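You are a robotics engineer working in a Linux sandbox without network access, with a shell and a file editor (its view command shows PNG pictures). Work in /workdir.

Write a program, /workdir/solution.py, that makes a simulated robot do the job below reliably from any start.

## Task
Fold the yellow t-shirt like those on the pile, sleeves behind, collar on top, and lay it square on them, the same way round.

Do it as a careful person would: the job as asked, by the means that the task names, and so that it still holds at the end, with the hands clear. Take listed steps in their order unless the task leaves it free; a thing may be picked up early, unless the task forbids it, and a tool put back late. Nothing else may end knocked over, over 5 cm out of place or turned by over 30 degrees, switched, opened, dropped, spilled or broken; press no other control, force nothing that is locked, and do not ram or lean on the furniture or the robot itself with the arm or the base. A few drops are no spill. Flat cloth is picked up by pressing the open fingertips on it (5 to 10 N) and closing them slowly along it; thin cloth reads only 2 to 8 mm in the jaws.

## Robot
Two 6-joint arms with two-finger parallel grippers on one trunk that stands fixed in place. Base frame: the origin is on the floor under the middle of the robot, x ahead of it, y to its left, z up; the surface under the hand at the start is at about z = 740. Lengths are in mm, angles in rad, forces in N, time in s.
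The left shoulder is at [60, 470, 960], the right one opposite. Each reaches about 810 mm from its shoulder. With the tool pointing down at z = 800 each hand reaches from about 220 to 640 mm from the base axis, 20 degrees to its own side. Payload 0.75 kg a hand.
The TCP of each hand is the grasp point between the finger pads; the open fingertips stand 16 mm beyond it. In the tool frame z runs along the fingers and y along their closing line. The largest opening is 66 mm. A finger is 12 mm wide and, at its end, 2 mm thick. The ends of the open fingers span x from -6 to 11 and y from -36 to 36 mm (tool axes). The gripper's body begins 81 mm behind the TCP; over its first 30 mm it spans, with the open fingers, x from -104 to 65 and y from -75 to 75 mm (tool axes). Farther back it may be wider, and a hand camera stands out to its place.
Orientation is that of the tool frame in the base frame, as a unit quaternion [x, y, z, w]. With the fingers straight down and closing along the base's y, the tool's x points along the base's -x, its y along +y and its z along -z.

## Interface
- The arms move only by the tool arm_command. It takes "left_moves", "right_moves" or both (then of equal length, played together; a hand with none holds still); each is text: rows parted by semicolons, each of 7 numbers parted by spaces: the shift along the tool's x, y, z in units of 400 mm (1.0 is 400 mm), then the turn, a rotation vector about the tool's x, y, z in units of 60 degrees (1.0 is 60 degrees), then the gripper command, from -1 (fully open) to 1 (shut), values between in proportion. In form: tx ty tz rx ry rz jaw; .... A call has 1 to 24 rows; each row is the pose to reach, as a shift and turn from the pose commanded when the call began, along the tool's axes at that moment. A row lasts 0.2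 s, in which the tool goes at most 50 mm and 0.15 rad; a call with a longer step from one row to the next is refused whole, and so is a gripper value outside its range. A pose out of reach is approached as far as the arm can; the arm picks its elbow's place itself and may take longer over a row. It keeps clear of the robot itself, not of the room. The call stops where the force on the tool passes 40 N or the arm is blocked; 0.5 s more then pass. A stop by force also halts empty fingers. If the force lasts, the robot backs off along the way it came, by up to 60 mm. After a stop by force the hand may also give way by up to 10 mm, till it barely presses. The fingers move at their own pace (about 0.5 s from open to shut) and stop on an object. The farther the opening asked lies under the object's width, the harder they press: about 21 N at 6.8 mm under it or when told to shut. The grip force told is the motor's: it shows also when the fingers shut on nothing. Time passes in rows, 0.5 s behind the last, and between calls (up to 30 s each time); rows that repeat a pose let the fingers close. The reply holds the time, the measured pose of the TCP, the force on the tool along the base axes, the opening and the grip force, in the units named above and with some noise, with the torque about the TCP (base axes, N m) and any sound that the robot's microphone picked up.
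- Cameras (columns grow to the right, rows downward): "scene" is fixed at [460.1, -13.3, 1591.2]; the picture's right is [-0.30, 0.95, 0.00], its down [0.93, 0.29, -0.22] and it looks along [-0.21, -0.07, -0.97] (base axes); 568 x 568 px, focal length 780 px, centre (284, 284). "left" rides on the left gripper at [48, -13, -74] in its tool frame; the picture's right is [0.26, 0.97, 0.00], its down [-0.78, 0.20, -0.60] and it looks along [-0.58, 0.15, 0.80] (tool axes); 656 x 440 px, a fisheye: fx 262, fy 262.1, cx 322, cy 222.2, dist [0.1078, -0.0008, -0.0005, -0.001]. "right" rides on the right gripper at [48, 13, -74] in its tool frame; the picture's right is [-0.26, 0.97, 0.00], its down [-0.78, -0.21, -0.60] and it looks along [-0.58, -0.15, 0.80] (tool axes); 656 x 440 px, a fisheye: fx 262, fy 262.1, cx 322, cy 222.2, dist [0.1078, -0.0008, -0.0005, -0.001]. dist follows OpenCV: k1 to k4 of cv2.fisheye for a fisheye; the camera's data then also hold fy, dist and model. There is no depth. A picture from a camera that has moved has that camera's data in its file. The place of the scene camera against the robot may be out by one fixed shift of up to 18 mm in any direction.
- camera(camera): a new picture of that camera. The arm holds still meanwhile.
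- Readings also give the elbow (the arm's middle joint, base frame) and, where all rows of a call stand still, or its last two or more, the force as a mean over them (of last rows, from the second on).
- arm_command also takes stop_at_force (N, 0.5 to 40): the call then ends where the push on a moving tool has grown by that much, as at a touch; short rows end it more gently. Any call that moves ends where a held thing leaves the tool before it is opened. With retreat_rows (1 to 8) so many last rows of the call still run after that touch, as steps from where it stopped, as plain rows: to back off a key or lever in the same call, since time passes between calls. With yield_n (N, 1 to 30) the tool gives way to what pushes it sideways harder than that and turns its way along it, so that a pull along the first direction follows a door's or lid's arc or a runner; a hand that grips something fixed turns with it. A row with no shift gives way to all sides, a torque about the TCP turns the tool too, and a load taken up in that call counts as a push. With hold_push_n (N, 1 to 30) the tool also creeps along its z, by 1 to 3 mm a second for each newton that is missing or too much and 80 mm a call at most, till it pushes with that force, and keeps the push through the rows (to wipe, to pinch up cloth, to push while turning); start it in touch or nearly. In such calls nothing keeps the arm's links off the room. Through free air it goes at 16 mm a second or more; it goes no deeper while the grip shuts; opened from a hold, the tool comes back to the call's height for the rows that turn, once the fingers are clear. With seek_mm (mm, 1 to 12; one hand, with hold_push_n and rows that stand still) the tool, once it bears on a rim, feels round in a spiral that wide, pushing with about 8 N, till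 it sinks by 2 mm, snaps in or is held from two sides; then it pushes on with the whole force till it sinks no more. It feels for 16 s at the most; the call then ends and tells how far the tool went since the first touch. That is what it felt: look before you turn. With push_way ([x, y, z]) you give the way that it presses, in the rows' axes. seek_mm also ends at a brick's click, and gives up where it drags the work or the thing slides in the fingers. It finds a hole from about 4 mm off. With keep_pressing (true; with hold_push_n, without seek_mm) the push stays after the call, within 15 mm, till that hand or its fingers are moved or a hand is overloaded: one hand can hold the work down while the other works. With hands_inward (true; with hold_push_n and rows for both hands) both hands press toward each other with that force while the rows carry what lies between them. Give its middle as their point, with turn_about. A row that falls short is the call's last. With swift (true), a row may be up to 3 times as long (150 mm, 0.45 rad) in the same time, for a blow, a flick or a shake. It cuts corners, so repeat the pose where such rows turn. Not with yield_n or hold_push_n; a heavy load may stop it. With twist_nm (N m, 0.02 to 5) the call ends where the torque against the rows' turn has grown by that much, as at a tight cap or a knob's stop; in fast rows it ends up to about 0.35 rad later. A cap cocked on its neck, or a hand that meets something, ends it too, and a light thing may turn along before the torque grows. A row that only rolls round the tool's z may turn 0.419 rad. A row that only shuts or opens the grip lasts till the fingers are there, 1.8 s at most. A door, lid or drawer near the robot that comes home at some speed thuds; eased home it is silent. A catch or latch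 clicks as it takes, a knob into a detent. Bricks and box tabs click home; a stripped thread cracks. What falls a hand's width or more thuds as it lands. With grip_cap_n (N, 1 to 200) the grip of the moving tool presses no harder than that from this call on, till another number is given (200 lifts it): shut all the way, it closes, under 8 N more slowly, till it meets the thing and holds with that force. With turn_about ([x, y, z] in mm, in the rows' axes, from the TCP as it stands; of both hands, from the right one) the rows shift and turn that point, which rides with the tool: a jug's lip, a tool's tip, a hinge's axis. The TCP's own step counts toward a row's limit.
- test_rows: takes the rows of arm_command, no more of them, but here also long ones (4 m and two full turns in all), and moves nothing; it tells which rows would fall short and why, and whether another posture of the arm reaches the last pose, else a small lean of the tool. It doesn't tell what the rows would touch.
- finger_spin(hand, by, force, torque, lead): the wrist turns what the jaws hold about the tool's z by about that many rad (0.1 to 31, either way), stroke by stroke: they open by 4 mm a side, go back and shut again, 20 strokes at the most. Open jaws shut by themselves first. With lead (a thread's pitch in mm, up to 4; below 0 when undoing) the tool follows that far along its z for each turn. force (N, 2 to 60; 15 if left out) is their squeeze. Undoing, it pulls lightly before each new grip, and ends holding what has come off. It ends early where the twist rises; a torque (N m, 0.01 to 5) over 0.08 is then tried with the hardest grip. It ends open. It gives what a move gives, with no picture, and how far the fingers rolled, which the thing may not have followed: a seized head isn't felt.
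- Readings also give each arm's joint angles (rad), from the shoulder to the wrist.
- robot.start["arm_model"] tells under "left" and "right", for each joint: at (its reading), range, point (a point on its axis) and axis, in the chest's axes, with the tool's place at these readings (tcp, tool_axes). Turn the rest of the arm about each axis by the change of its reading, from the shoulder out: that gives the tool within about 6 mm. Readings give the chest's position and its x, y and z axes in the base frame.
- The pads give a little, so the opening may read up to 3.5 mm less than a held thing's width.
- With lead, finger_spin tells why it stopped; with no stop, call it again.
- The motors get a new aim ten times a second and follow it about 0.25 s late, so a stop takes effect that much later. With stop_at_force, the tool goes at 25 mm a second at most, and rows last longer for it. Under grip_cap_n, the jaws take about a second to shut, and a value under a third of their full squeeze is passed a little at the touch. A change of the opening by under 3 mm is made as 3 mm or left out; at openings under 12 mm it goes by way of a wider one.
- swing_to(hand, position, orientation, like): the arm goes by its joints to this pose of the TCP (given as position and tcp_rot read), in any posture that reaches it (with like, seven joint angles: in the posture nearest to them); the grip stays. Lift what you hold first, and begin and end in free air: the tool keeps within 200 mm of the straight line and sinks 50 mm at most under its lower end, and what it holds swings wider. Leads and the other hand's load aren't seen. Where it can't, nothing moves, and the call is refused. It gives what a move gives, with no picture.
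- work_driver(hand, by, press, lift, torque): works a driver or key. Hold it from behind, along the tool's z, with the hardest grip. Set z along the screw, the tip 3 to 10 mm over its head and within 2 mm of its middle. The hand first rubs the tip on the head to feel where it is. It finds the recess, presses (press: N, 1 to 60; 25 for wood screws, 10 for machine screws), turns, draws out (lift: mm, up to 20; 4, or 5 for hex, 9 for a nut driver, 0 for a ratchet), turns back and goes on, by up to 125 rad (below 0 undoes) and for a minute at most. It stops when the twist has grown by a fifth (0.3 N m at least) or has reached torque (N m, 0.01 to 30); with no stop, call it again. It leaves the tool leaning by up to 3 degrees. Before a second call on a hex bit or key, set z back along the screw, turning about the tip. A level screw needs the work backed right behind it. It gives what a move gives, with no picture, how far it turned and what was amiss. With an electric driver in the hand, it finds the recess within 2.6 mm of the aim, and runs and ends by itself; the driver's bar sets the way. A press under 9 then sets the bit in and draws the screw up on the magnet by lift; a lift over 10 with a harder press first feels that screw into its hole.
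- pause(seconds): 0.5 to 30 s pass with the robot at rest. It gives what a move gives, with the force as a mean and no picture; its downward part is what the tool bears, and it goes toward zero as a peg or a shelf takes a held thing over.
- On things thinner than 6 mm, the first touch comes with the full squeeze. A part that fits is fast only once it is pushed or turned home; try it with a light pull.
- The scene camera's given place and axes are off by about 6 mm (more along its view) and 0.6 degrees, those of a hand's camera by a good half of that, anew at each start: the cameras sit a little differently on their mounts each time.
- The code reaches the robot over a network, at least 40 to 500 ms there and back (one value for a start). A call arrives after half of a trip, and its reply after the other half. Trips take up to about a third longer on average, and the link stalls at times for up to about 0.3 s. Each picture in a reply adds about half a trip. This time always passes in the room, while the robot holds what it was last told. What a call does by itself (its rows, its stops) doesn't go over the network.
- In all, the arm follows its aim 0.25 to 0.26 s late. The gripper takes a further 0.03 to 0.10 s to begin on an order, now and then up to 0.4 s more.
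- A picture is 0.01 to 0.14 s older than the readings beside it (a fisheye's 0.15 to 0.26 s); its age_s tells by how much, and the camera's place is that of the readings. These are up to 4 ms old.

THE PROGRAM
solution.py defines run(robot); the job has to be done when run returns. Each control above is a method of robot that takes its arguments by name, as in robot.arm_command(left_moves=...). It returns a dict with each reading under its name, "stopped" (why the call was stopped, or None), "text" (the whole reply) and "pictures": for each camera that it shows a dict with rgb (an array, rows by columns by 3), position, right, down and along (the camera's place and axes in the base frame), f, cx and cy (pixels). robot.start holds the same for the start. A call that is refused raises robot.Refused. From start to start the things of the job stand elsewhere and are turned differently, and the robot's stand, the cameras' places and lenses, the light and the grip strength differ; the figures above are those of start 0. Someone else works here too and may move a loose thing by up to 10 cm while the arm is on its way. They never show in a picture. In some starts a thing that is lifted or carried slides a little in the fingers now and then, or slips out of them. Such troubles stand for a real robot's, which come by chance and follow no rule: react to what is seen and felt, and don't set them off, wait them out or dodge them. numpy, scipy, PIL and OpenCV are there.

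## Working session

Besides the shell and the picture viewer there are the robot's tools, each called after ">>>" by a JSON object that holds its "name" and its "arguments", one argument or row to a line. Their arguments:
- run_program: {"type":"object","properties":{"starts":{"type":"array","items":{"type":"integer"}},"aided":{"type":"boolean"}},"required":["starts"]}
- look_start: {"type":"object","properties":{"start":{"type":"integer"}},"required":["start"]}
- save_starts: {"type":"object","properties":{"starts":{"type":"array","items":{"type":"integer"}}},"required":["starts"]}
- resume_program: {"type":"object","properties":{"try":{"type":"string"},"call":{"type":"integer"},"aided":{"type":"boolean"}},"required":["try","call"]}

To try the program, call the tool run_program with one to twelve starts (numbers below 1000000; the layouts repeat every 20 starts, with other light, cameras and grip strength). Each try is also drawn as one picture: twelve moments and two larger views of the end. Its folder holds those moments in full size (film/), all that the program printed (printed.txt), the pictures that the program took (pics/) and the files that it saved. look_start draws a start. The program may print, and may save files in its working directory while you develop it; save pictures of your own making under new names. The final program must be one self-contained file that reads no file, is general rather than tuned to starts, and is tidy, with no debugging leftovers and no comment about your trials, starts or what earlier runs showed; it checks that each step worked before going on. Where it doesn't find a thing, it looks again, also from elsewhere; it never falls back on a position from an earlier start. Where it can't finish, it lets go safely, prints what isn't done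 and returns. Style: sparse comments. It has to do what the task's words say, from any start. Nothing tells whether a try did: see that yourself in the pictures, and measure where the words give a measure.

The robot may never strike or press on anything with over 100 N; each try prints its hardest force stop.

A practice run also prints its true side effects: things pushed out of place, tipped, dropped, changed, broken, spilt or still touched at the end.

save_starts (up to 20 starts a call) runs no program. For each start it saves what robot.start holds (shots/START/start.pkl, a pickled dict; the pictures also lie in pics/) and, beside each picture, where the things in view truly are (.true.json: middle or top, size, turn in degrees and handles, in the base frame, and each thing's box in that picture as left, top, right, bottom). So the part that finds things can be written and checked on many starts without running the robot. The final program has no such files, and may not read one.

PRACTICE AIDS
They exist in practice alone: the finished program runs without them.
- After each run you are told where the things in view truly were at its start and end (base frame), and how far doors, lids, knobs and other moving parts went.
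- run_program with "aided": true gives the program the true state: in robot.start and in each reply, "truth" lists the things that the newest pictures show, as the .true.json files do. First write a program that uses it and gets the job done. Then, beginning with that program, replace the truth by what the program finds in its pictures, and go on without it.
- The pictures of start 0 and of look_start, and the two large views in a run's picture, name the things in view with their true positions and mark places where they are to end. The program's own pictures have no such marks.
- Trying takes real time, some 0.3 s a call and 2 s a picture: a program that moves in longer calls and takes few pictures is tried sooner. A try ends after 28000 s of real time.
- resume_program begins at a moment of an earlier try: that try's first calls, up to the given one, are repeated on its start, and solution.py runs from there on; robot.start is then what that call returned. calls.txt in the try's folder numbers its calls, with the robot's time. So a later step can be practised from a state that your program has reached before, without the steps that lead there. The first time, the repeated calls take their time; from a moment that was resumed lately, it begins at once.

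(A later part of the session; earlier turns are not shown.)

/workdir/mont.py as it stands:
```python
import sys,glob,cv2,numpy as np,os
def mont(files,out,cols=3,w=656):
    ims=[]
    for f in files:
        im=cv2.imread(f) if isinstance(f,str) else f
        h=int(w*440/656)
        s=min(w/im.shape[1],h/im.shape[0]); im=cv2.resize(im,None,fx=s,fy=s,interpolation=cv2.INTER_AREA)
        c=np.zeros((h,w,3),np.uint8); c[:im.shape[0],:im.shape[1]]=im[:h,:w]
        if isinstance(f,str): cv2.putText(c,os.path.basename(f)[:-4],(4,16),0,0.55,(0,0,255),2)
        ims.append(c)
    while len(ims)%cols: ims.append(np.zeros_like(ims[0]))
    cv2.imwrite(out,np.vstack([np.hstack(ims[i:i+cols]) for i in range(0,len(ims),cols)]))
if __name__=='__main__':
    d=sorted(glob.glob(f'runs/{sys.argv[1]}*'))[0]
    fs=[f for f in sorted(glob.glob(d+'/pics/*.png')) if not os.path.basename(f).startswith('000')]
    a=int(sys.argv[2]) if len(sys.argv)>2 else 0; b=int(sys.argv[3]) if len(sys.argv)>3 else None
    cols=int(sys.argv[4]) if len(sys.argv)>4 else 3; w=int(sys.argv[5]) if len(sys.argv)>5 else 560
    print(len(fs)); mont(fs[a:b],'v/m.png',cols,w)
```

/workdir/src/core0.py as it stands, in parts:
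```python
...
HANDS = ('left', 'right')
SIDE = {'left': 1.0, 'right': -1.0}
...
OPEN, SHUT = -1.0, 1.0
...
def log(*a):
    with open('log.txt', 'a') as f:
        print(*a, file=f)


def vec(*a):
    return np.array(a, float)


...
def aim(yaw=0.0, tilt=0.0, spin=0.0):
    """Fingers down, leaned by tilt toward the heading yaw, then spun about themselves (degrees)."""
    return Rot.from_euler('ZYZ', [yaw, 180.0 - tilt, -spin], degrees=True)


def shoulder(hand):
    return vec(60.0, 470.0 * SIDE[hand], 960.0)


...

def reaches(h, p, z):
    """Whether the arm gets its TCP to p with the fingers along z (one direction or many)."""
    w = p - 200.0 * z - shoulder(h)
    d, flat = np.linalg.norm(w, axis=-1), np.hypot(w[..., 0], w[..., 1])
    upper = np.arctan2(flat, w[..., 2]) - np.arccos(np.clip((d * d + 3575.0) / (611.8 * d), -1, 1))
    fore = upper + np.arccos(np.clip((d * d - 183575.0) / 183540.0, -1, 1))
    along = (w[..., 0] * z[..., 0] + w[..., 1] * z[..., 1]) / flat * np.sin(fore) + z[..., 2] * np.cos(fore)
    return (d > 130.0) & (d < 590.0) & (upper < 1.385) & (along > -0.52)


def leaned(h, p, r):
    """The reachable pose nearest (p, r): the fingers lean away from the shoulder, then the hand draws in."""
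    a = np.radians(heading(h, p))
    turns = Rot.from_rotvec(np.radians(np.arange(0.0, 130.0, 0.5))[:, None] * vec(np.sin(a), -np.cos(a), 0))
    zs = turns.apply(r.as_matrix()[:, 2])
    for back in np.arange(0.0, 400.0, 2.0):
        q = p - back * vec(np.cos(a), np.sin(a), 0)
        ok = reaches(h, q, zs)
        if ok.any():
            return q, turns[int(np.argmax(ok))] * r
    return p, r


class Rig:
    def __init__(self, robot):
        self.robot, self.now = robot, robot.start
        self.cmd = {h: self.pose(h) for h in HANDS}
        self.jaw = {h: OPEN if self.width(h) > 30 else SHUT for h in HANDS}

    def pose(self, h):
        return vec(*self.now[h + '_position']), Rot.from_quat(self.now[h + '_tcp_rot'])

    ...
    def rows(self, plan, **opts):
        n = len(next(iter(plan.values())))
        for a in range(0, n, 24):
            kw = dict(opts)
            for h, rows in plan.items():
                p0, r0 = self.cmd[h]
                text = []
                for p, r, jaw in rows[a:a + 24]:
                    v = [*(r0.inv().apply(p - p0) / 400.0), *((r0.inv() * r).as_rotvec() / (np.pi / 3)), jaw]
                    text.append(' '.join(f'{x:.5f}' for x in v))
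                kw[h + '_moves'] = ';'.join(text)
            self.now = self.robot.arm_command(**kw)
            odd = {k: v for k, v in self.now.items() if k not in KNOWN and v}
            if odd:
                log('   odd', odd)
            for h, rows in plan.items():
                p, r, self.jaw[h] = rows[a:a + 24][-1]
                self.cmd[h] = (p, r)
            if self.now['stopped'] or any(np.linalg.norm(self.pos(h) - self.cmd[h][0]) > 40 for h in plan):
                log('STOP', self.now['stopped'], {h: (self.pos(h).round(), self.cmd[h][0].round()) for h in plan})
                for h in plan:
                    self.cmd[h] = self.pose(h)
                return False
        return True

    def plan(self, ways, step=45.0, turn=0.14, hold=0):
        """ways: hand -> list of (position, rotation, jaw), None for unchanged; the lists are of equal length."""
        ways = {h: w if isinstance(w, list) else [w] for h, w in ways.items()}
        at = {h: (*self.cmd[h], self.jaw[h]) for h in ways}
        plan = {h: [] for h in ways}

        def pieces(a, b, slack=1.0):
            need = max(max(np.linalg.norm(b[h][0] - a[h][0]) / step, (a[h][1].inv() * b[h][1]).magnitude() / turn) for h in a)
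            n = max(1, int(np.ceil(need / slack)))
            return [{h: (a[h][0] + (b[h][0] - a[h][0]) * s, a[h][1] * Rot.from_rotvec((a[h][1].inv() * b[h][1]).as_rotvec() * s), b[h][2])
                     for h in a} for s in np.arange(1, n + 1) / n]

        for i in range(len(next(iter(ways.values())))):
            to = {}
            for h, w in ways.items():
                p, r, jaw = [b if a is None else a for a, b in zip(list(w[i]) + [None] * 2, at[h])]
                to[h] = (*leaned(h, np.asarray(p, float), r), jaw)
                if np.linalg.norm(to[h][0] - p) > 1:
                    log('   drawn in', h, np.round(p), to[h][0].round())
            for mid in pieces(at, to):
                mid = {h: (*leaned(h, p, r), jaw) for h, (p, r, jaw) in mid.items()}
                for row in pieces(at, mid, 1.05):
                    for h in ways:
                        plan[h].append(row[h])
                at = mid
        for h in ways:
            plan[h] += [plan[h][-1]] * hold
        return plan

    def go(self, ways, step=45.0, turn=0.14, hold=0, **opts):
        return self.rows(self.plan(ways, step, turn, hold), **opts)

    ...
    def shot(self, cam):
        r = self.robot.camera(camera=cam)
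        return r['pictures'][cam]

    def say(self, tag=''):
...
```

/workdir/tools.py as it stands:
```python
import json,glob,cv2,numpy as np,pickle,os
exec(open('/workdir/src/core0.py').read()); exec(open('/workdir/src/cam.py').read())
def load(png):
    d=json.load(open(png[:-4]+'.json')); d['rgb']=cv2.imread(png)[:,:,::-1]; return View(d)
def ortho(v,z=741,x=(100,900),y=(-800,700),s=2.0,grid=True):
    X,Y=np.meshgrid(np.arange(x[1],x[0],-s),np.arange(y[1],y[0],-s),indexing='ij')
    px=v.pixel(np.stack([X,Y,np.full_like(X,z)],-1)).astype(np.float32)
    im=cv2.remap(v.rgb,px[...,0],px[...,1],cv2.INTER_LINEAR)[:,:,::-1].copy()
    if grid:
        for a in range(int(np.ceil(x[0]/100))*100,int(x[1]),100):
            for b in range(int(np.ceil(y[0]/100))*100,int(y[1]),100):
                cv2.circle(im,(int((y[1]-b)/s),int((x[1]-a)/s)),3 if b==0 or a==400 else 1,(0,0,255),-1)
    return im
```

>>> {"name": "run_program", "arguments": {
  "starts": [12,3,17,18],
  "aided": true
}}

```text
start 12: the program ran to its end; ended at 66 s after 22 calls; force stops 0; side effects: sports tee is still touched; picture: runs/007_start12/film.png
truly, at the start (base frame, mm): yellow t-shirt middle [382.0, 55.0, 775.0], its own corners (two of the hem, then the upper outer ends) [[303.0, 35.0, 742.0], [370.0, 75.0, 741.0], [426.0, -35.0, 741.0], [302.0, 106.0, 743.0]], the middle of its top edge [485.0, 32.0, 742.0], 17% lying open; folded yellow t-shirt middle [476.0, -235.0, 771.0], turned -83.0 degrees; folded yellow t-shirt middle [488.0, -225.0, 750.0], turned -86.0 degrees
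truly, at the end (base frame, mm): yellow t-shirt middle [307.0, 165.0, 754.0], its own corners (two of the hem, then the upper outer ends) [[332.0, 214.0, 768.0], [346.0, 394.0, 742.0], [308.0, 328.0, 772.0], [332.0, -98.0, 747.0]], the middle of its top edge [406.0, 80.0, 742.0], 37% lying open; folded yellow t-shirt middle [476.0, -235.0, 771.0], turned -83.0 degrees; folded yellow t-shirt middle [488.0, -225.0, 750.0], turned -86.0 degrees

start 3: the program ran to its end; ended at 52 s after 22 calls; force stops 0; side effects: none; picture: runs/007_start3/film.png
truly, at the start (base frame, mm): yellow t-shirt middle [466.0, 107.0, 775.0], its own corners (two of the hem, then the upper outer ends) [[388.0, 126.0, 742.0], [466.0, 130.0, 741.0], [464.0, 6.0, 741.0], [421.0, 189.0, 743.0]], the middle of its top edge [548.0, 38.0, 742.0], 17% lying open; folded yellow t-shirt middle [399.0, -302.0, 771.0], turned -104.0 degrees; folded yellow t-shirt middle [409.0, -304.0, 750.0], turned -107.0 degrees
truly, at the end (base frame, mm): yellow t-shirt middle [496.0, -122.0, 763.0], its own corners (two of the hem, then the upper outer ends) [[642.0, -126.0, 759.0], [444.0, -51.0, 742.0], [542.0, -83.0, 741.0], [294.0, -144.0, 744.0]], the middle of its top edge [556.0, -177.0, 793.0], 22% lying open

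start 17: the program ran to its end; ended at 66 s after 22 calls; force stops 0; side effects: none; picture: runs/007_start17/film.png
truly, at the start (base frame, mm): yellow t-shirt middle [498.0, -98.0, 775.0], its own corners (two of the hem, then the upper outer ends) [[424.0, -66.0, 742.0], [502.0, -76.0, 741.0], [479.0, -197.0, 741.0], [467.0, -9.0, 743.0]], the middle of its top edge [566.0, -180.0, 742.0], 17% lying open; folded yellow t-shirt middle [395.0, -525.0, 771.0], turned -110.0 degrees; folded yellow t-shirt middle [405.0, -523.0, 750.0], turned -112.0 degrees
truly, at the end (base frame, mm): yellow t-shirt middle [390.0, 103.0, 746.0], its own corners (two of the hem, then the upper outer ends) [[612.0, -79.0, 742.0], [550.0, 235.0, 742.0], [287.0, 354.0, 753.0], [295.0, -154.0, 748.0]], the middle of its top edge [382.0, 102.0, 746.0], 70% lying open

start 18: the program ran to its end; ended at 61 s after 22 calls; force stops 0; side effects: none; picture: runs/007_start18/film.png
truly, at the start (base frame, mm): yellow t-shirt middle [444.0, 22.0, 775.0], its own corners (two of the hem, then the upper outer ends) [[364.0, 15.0, 742.0], [436.0, 44.0, 741.0], [475.0, -73.0, 741.0], [374.0, 86.0, 743.0]], the middle of its top edge [543.0, -16.0, 742.0], 17% lying open; folded yellow t-shirt middle [420.0, -462.0, 771.0], turned -115.0 degrees; folded yellow t-shirt middle [430.0, -457.0, 750.0], turned -118.0 degrees
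truly, at the end (base frame, mm): yellow t-shirt middle [308.0, 242.0, 757.0], its own corners (two of the hem, then the upper outer ends) [[329.0, 266.0, 750.0], [365.0, 386.0, 742.0], [287.0, 354.0, 765.0], [321.0, 74.0, 759.0]], the middle of its top edge [388.0, 135.0, 742.0], 33% lying open
```

```bash
cd /workdir; tail -n +9 runs/007_start12/log.txt | head -24 | cut -c1-200; python3 -c "
from mont import *
fs=[]
for s in (12,3,17,18): fs+=sorted(glob.glob(f'runs/007_start{s}/pics/*scene.png'))[1:]
mont(fs,'v/m.png',4,480)"
```

```text
[33.6 160s] up2 | l [ 351  422 1149] d[ 1  2 -1] F[ 2  0 -1] w66.0 | r [ 419   24 1373] d[-1 -6  3] F[-4 -7 -6] w5.0
     own [[465, -15, 1013], [437, 67, 840], [452, -26, 881], [427, 28, 1372]] neck [514, 52, 1138] open 0.1 top 1387.0
[38.6 187s] laid2 | l [ 351  422 1149] d[ 1  2 -1] F[2 0 0] w66.0 | r [ 382 -274  908] d[2 6 8] F[0 1 2] w5.0
     own [[427, -11, 746], [439, 196, 742], [476, 93, 741], [385, -273, 900]] neck [423, -71, 762] open 0.31 top 911.0
[50.7 250s] pinched | l [472  77 763] d[ 4 -8 17] F[ 1 -3 13] w7.8 | r [ 380 -277  905] d[0 3 5] F[-1  0  1] w5.0
     own [[435, -9, 745], [466, 187, 742], [481, 83, 745], [383, -276, 897]] neck [426, -69, 761] open 0.31 top 907.0
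[54.6 281s] spread | l [ 558  320 1193] d[ -2 -10  -7] F[-7 -2 -8] w7.1 | r [ 555 -126 1202] d[-5  4  2] F[-11  -5 -10] w5.3
     own [[584, 224, 1133], [583, 378, 1058], [573, 325, 1175], [562, -125, 1196]] neck [638, 91, 1066] open 0.25 top 1213.0
[56.9 296s] spread | l [ 561  332 1192] d[  1 -18  -8] F[ 10 -11   6] w7.4 | r [ 551 -135 1196] d[-9 15 -4] F[-11   1 -10] w4.0
     own [[580, 230, 1139], [588, 387, 1055], [575, 337, 1173], [557, -133, 1190]] neck [628, 91, 1069] open 0.25 top 1206.0
[60.8 318s] laid3 | l [289 341 787] d[ 9 -9  7] F[  5 -10   6] w6.8 | r [ 283 -127  793] d[ 3 13 13] F[ 2 11  4] w4.0
     own [[322, 239, 770], [361, 407, 742], [296, 349, 769], [287, -126, 784]] neck [392, 99, 742] open 0.33 top 794.0
   odd {'right hand out of reach, approached as far as the arm can': "row 1 (row 1: the arm can't take that pose from this posture; short by 0.0 mm and 0.07 rad)"}
STOP None {'left': (array([289., 339., 787.]), array([ 300.,  450., 1200.])), 'right': (array([ 281., -122.,  794.]), array([ 300., -300., 1200.]))}
[63.6 334s] free | l [289 339 787] d[0 0 0] F[ 0 -1  0] w66.0 | r [ 281 -122  794] d[0 0 0] F[-2  0 -1] w65.7
     own [[332, 214, 768], [346, 394, 742], [308, 328, 772], [332, -98, 747]] neck [406, 80, 742] open 0.37 top 789.0
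```

View /workdir/v/m.png

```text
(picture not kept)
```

```bash
cd /workdir; for s in 17 3; do grep -v '^     own' runs/007_start$s/log.txt | tail -n +4 | head -14 | cut -c1-230; echo; done; python3 -c "
from tools import *
fs=sorted(glob.glob('runs/007_start17/pics/*.png'))[-3:]
print(fs)
cv2.imwrite('v/a.png',np.hstack([ortho(load(f),x=(150,750),y=(-250,450),s=1.25) for f in fs]))
"
```

```text
[26.9 132s] pinched | l [ 351  422 1147] d[ 1  2 -3] F[ 1 -1 -2] w65.5 | r [342  54 756] d[ 2  3 10] F[-5 -8  7] w4.3
[31.6 165s] up2 | l [ 350  423 1148] d[ 0  3 -2] F[ 2  0 -1] w65.5 | r [ 420   28 1369] d[ 0 -2 -1] F[ -7 -12 -10] w3.9
   odd {'right hand out of reach, approached as far as the arm can': "row 9 (row 9: the arm can't take that pose from this posture; short by 30.0 mm and 0.087 rad)"}
STOP None {'right': (array([ 399.,   42., 1150.]), array([ 380., -280.,  900.]))}
[35.6 189s] laid2 | l [ 350  423 1148] d[ 0  3 -2] F[ 0  0 -1] w65.5 | r [ 399   42 1150] d[0 0 0] F[6 9 0] w3.9
[51.8 277s] pinched | l [470 162 760] d[ 4 -5 13] F[-2  2 10] w4.3 | r [ 399   39 1152] d[ 0 -2  2] F[ 3  4 -1] w3.9
[55.6 298s] spread | l [ 558  330 1201] d[-2  0  1] F[-10   2  -9] w4.3 | r [ 553 -137 1216] d[-7 -7 16] F[-12  -8 -10] w3.9
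[57.5 306s] spread | l [ 562  346 1197] d[ 2 -4 -3] F[ 7 -4  6] w4.7 | r [ 553 -154 1213] d[-7 -4 13] F[-12  -6 -11] w3.9
[61.2 323s] laid3 | l [284 346 786] d[ 4 -4  6] F[ 2 -2  4] w4.3 | r [ 284 -135  799] d[ 4  5 19] F[2 2 3] w3.9
[64.8 330s] free | l [ 297  451 1199] d[-3  1 -1] F[-5  0 -8] w65.9 | r [ 290 -309 1208] d[-10  -9   8] F[-7 -4 -7] w65.9

[25.7 119s] pinched | l [ 349  422 1148] d[-1  2 -2] F[ 1 -1 -2] w65.9 | r [339  49 762] d[ 2  8 15] F[ 3  9 12] w4.2
[30.4 153s] up2 | l [ 349  422 1148] d[-1  2 -2] F[2 0 0] w65.9 | r [ 418   25 1372] d[-2 -5  2] F[ -7 -11 -10] w4.2
   odd {'right hand out of reach, approached as far as the arm can': "row 5 (row 5: the arm can't take that pose from this posture; short by 13.0 mm and 0.0 rad)"}
STOP None {'right': (array([ 405.,  118., 1241.]), array([ 380., -280.,  900.]))}
[32.5 167s] laid2 | l [ 349  422 1148] d[-1  2 -2] F[2 0 0] w65.9 | r [ 405  118 1241] d[0 0 0] F[10 12  3] w4.2
[38.4 200s] pinched | l [428 173 757] d[ -6 -12  10] F[-14   0  14] w0.0 | r [ 403  118 1242] d[-1 -1  1] F[ 7 10  2] w4.2
[41.9 217s] spread | l [ 558  333 1203] d[-2  3  3] F[-8  2 -6] w0.0 | r [ 554 -137 1219] d[-6 -7 19] F[-12  -8 -11] w4.2
[43.6 227s] spread | l [ 563  352 1201] d[3 2 1] F[ 4 -1  3] w0.0 | r [ 555 -154 1213] d[-5 -4 13] F[-3 -2 -4] w4.2
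[47.5 252s] laid3 | l [285 347 784] d[ 5 -3  4] F[1 0 4] w0.0 | r [ 287 -132  801] d[ 7  8 21] F[1 1 3] w4.0
[51.0 265s] free | l [ 297  449 1197] d[-3 -1 -3] F[-4  0 -6] w65.7 | r [ 292 -310 1210] d[ -8 -10  10] F[-6 -3 -9] w65.9

['runs/007_start17/pics/026_left.png', 'runs/007_start17/pics/027_right.png', 'runs/007_start17/pics/028_scene.png']
```

View /workdir/v/a.png

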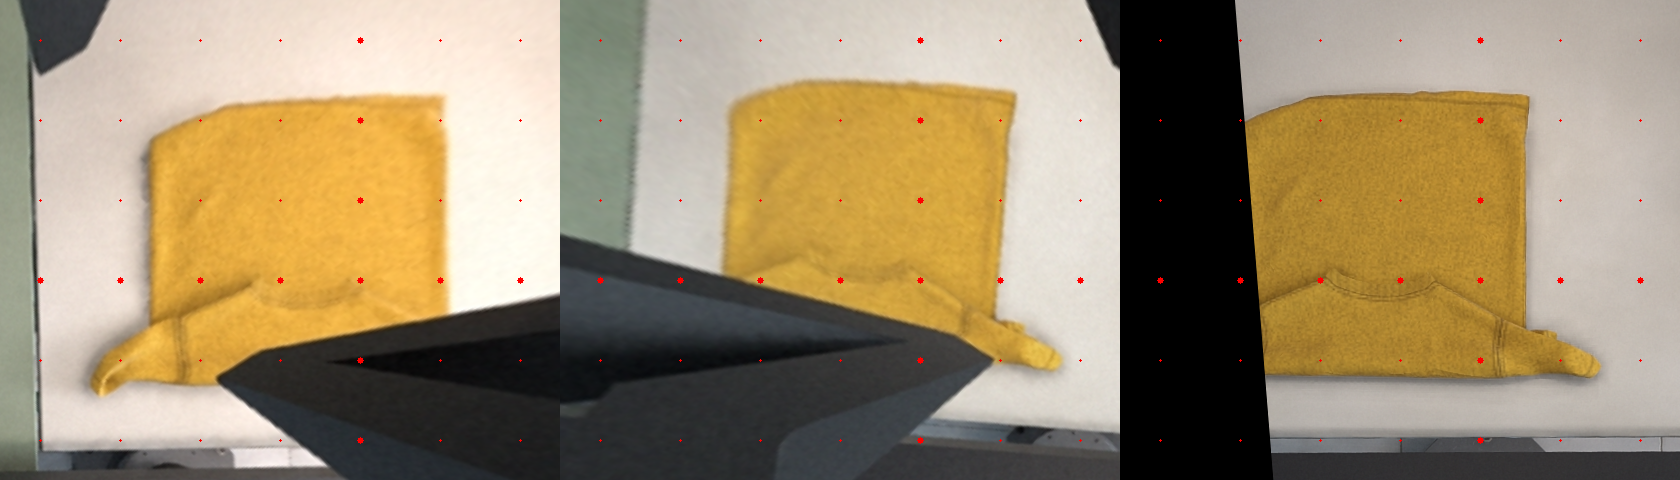

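```bash
cd /workdir
python3 - <<'EOF'
s=open('src/core0.py').read()
a=s.index('def reaches'); b=s.index('def leaned')
s=s[:a]+'''def reaches(h, p, z):
    """Whether the arm gets its TCP to p with the fingers along z (one direction or many), its wrist bent downward."""
    w = p - 200.0 * z - shoulder(h)
    d, flat = np.linalg.norm(w, axis=-1), np.hypot(w[..., 0], w[..., 1])
    upper = np.arctan2(flat, w[..., 2]) - np.arccos(np.clip((d * d + 3575.0) / (611.8 * d), -1, 1))
    fore = upper + np.arccos(np.clip((d * d - 183575.0) / 183540.0, -1, 1))
    out = (w[..., 0] * z[..., 0] + w[..., 1] * z[..., 1]) / flat
    along, below = out * np.sin(fore) + z[..., 2] * np.cos(fore), out * np.cos(fore) - z[..., 2] * np.sin(fore)
    return (d > 130.0) & (d < 592.0) & (upper < 1.39) & (along > -0.52) & (below > 0.22)


'''+s[b:]
s=s.replace("""        self.jaw = {h: OPEN if""","""        self.want = {h: self.cmd[h][1] for h in HANDS}
        self.jaw = {h: OPEN if""")
s=s.replace("""                    self.cmd[h] = self.pose(h)
                return False""","""                    self.cmd[h] = self.pose(h)
                    self.want[h] = self.cmd[h][1]
                return False""")
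a=s.index("        for i in range(len(next(iter(ways.values())))):"); b=s.index("        for h in ways:\n            plan[h] += [plan[h][-1]] * hold")
s=s[:a]+'''        wish = {h: (self.cmd[h][0], self.want[h], self.jaw[h]) for h in ways}
        for i in range(len(next(iter(ways.values())))):
            to = {}
            for h, w in ways.items():
                p, r, jaw = [b if a is None else a for a, b in zip(list(w[i]) + [None] * 2, wish[h])]
                to[h] = (leaned(h, np.asarray(p, float), r)[0], r, jaw)
                self.want[h] = r
                if np.linalg.norm(to[h][0] - p) > 1:
                    log('   drawn in', h, np.round(p), to[h][0].round())
            for mid in pieces(wish, to):
                mid = {h: (*leaned(h, p, r), jaw) for h, (p, r, jaw) in mid.items()}
                for row in pieces(at, mid, 1.05):
                    for h in ways:
                        plan[h].append(row[h])
                at = mid
            wish = to
'''+s[b:]
s=s.replace("""        return r['pictures'][cam]
""","""        log('   shot', cam, [round(x, 4) for x in self.now.get(cam + '_joint angles', [])])
        return r['pictures'][cam]
""")
open('src/core0.py','w').write(s)
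EOF
cat > exp/e5.py <<'EOF'

def run(robot):
    g = Rig(robot)
    g.shot('scene')
    P = [((380, 330, 1230), 90, 20), ((300, 380, 1250), 70, 15), ((430, 300, 1150), 90, 15), ((300, 200, 1150), 30, 10), ((260, 300, 1250), 0, 10),
         ((450, 200, 1000), 30, 10), ((550, 200, 900), 30, 20), ((350, 250, 900), 0, 0), ((450, 430, 1050), 0, 0), ((450, 430, 1050), 90, 0), ((380, 330, 1230), 90, 20)]
    for p, yaw, tilt in P:
        g.go({h: (vec(p[0], p[1] * SIDE[h], p[2]), aim(-yaw * SIDE[h], tilt), SHUT) for h in HANDS}, hold=1); g.say(str(p))
        g.shot('left'); g.shot('right')
    g.shot('scene')
EOF
cat src/core0.py exp/e5.py > solution.py; python3 mock.py; grep drawn /tmp/mock/log.txt | head
```

```text
ok 23.2 11
```

>>> {"name": "run_program", "arguments": {
  "starts": [0,5,13,17,4,10],
  "aided": true
}}

```text
start 0: the program ran to its end; ended at 26 s after 35 calls; force stops 0; side effects: none; picture: runs/008_start0/film.png
truly, at the start (base frame, mm): yellow t-shirt middle [479.0, -2.0, 775.0], its own corners (two of the hem, then the upper outer ends) [[399.0, -7.0, 742.0], [472.0, 20.0, 741.0], [508.0, -98.0, 741.0], [410.0, 63.0, 743.0]], the middle of its top edge [578.0, -42.0, 742.0], 17% lying open
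truly, at the end (base frame, mm): yellow t-shirt middle [479.0, -2.0, 775.0], its own corners (two of the hem, then the upper outer ends) [[399.0, -7.0, 742.0], [472.0, 20.0, 741.0], [508.0, -98.0, 741.0], [410.0, 63.0, 743.0]], the middle of its top edge [578.0, -42.0, 742.0], 17% lying open

start 5: the program ran to its end; ended at 29 s after 35 calls; force stops 0; side effects: none; picture: runs/008_start5/film.png
truly, at the start (base frame, mm): yellow t-shirt middle [447.0, 14.0, 775.0], its own corners (two of the hem, then the upper outer ends) [[366.0, 9.0, 742.0], [439.0, 36.0, 741.0], [474.0, -82.0, 741.0], [378.0, 80.0, 743.0]], the middle of its top edge [545.0, -27.0, 742.0], 17% lying open; folded yellow t-shirt middle [479.0, -408.0, 771.0], turned -99.0 degrees; folded yellow t-shirt middle [489.0, -412.0, 750.0], turned -102.0 degrees
truly, at the end (base frame, mm): yellow t-shirt middle [447.0, 14.0, 775.0], its own corners (two of the hem, then the upper outer ends) [[366.0, 9.0, 742.0], [439.0, 36.0, 741.0], [474.0, -82.0, 741.0], [378.0, 80.0, 743.0]], the middle of its top edge [545.0, -27.0, 742.0], 17% lying open

start 13: the program ran to its end; ended at 35 s after 35 calls; force stops 0; side effects: none; picture: runs/008_start13/film.png
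truly, at the start (base frame, mm): yellow t-shirt middle [445.0, 217.0, 775.0], its own corners (two of the hem, then the upper outer ends) [[365.0, 218.0, 742.0], [440.0, 239.0, 741.0], [465.0, 119.0, 741.0], [382.0, 287.0, 743.0]], the middle of its top edge [540.0, 168.0, 742.0], 17% lying open; folded yellow t-shirt middle [425.0, -195.0, 771.0], turned -82.0 degrees; folded yellow t-shirt middle [437.0, -184.0, 750.0], turned -85.0 degrees
truly, at the end (base frame, mm): yellow t-shirt middle [445.0, 217.0, 775.0], its own corners (two of the hem, then the upper outer ends) [[365.0, 218.0, 742.0], [440.0, 239.0, 741.0], [465.0, 119.0, 741.0], [382.0, 287.0, 743.0]], the middle of its top edge [540.0, 168.0, 742.0], 17% lying open

start 17: the program ran to its end; ended at 33 s after 35 calls; force stops 0; side effects: none; picture: runs/008_start17/film.png
truly, at the start (base frame, mm): yellow t-shirt middle [498.0, -98.0, 775.0], its own corners (two of the hem, then the upper outer ends) [[424.0, -66.0, 742.0], [502.0, -76.0, 741.0], [479.0, -197.0, 741.0], [467.0, -9.0, 743.0]], the middle of its top edge [566.0, -180.0, 742.0], 17% lying open; folded yellow t-shirt middle [395.0, -525.0, 771.0], turned -110.0 degrees; folded yellow t-shirt middle [405.0, -523.0, 750.0], turned -112.0 degrees
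truly, at the end (base frame, mm): yellow t-shirt middle [498.0, -98.0, 775.0], its own corners (two of the hem, then the upper outer ends) [[424.0, -66.0, 742.0], [502.0, -76.0, 741.0], [479.0, -197.0, 741.0], [467.0, -9.0, 743.0]], the middle of its top edge [566.0, -180.0, 742.0], 17% lying open

start 4: the program ran to its end; ended at 26 s after 35 calls; force stops 0; side effects: none; picture: runs/008_start4/film.png
truly, at the start (base frame, mm): yellow t-shirt middle [544.0, 57.0, 775.0], its own corners (two of the hem, then the upper outer ends) [[467.0, 81.0, 742.0], [545.0, 80.0, 741.0], [535.0, -43.0, 741.0], [504.0, 142.0, 743.0]], the middle of its top edge [621.0, -17.0, 742.0], 17% lying open; folded yellow t-shirt middle [466.0, -347.0, 771.0], turned -94.0 degrees; folded yellow t-shirt middle [475.0, -347.0, 750.0], turned -96.0 degrees
truly, at the end (base frame, mm): yellow t-shirt middle [544.0, 57.0, 775.0], its own corners (two of the hem, then the upper outer ends) [[467.0, 81.0, 742.0], [545.0, 80.0, 741.0], [535.0, -43.0, 741.0], [504.0, 142.0, 743.0]], the middle of its top edge [621.0, -17.0, 742.0], 17% lying open

start 10: the program ran to its end; ended at 38 s after 35 calls; force stops 0; side effects: none; picture: runs/008_start10/film.png
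truly, at the start (base frame, mm): yellow t-shirt middle [401.0, -36.0, 775.0], its own corners (two of the hem, then the upper outer ends) [[323.0, -14.0, 742.0], [401.0, -13.0, 741.0], [395.0, -136.0, 741.0], [358.0, 48.0, 743.0]], the middle of its top edge [480.0, -107.0, 742.0], 17% lying open; folded yellow t-shirt middle [469.0, -354.0, 771.0], turned -71.0 degrees; folded yellow t-shirt middle [478.0, -341.0, 750.0], turned -74.0 degrees
truly, at the end (base frame, mm): yellow t-shirt middle [401.0, -36.0, 775.0], its own corners (two of the hem, then the upper outer ends) [[323.0, -14.0, 742.0], [401.0, -13.0, 741.0], [395.0, -136.0, 741.0], [358.0, 48.0, 743.0]], the middle of its top edge [480.0, -107.0, 742.0], 17% lying open
```

```bash
cd /workdir; grep -E 'odd|STOP' runs/008*/log.txt | head -5 | cut -c1-250; python3 mont.py 008_start5 1 13 4 480
```

```text
24
```

View /workdir/v/m.png

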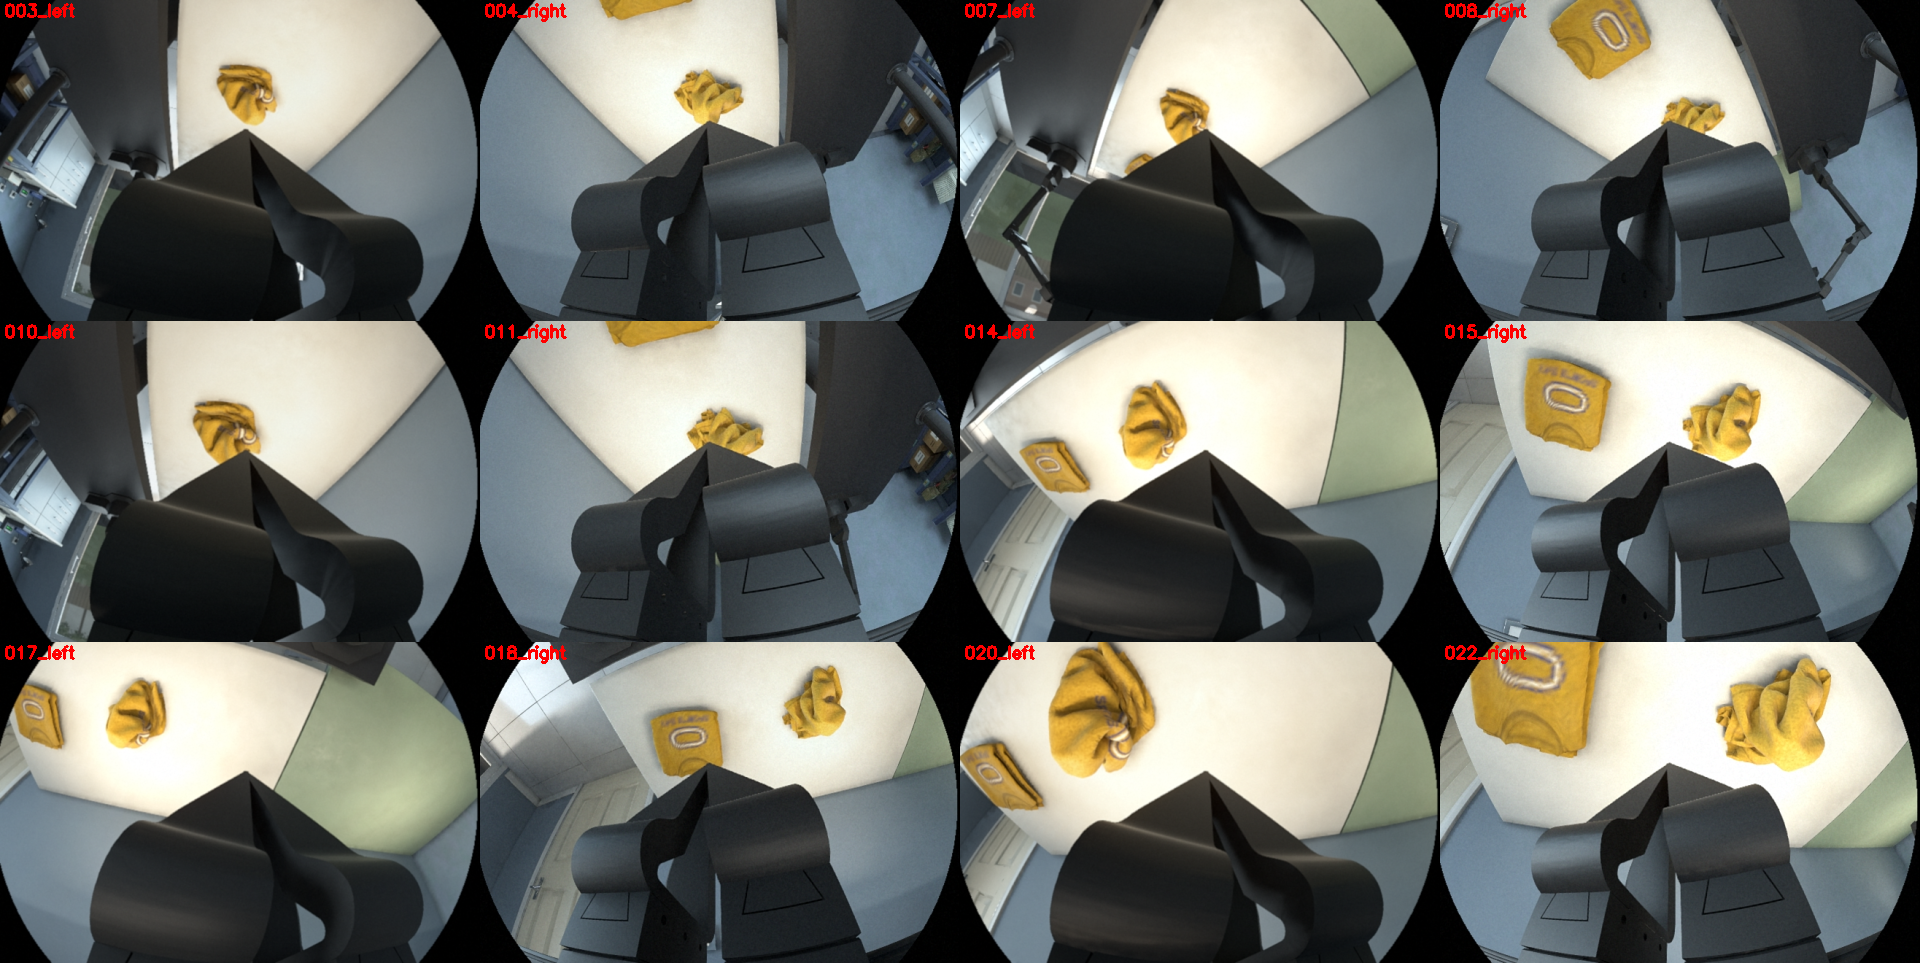

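```bash
cd /workdir; python3 -c "
from tools import *
rows=[]
for s in (0,5,13,17,4,10):
    fs=sorted(glob.glob(f'runs/008_start{s}/pics/*.png'))[4:-1]
    rows.append(np.hstack([ortho(load(fs[i]),x=(100,950),y=(-850,750),s=3.4) for i in (6,7,8,9)]))
cv2.imwrite('v/a.png',np.vstack(rows))
for s in (0,5,13,17,4,10):
    d=pickle.load(open(f'shots/{s}/start.pkl','rb'))
    for h in HANDS:
        p=d['pictures'][h]; r=Rot.from_quat(d[h+'_tcp_rot']).inv()
        print(s,h,r.apply(p['position']-np.array(d[h+'_position'])).round(),r.apply(p['along']).round(2),p['f'],p['cx'],p['cy'],p['rgb'].shape)
"
```

```text
0 left [ 49. -13. -73.] [-0.58  0.15  0.8 ] 262.0 322.0 222.2 (440, 656, 3)
0 right [ 48.  13. -74.] [-0.58 -0.15  0.8 ] 262.0 322.0 222.2 (440, 656, 3)
5 left [ 49. -13. -74.] [-0.58  0.15  0.8 ] 262.0 322.0 222.2 (440, 656, 3)
5 right [ 48.  12. -74.] [-0.58 -0.15  0.8 ] 262.0 322.0 222.2 (440, 656, 3)
13 left [ 48. -13. -73.] [-0.58  0.15  0.8 ] 262.0 322.0 222.2 (440, 656, 3)
13 right [ 49.  14. -74.] [-0.58 -0.15  0.8 ] 262.0 322.0 222.2 (440, 656, 3)
17 left [ 48. -14. -73.] [-0.57  0.15  0.8 ] 262.0 322.0 222.2 (440, 656, 3)
17 right [ 49.  14. -74.] [-0.57 -0.15  0.8 ] 262.0 322.0 222.2 (440, 656, 3)
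4 left [ 49. -13. -73.] [-0.57  0.15  0.8 ] 262.0 322.0 222.2 (440, 656, 3)
4 right [ 48.  14. -74.] [-0.58 -0.15  0.8 ] 262.0 322.0 222.2 (440, 656, 3)
10 left [ 49. -14. -73.] [-0.58  0.15  0.8 ] 262.0 322.0 222.2 (440, 656, 3)
10 right [ 49.  14. -74.] [-0.58 -0.15  0.8 ] 262.0 322.0 222.2 (440, 656, 3)
```

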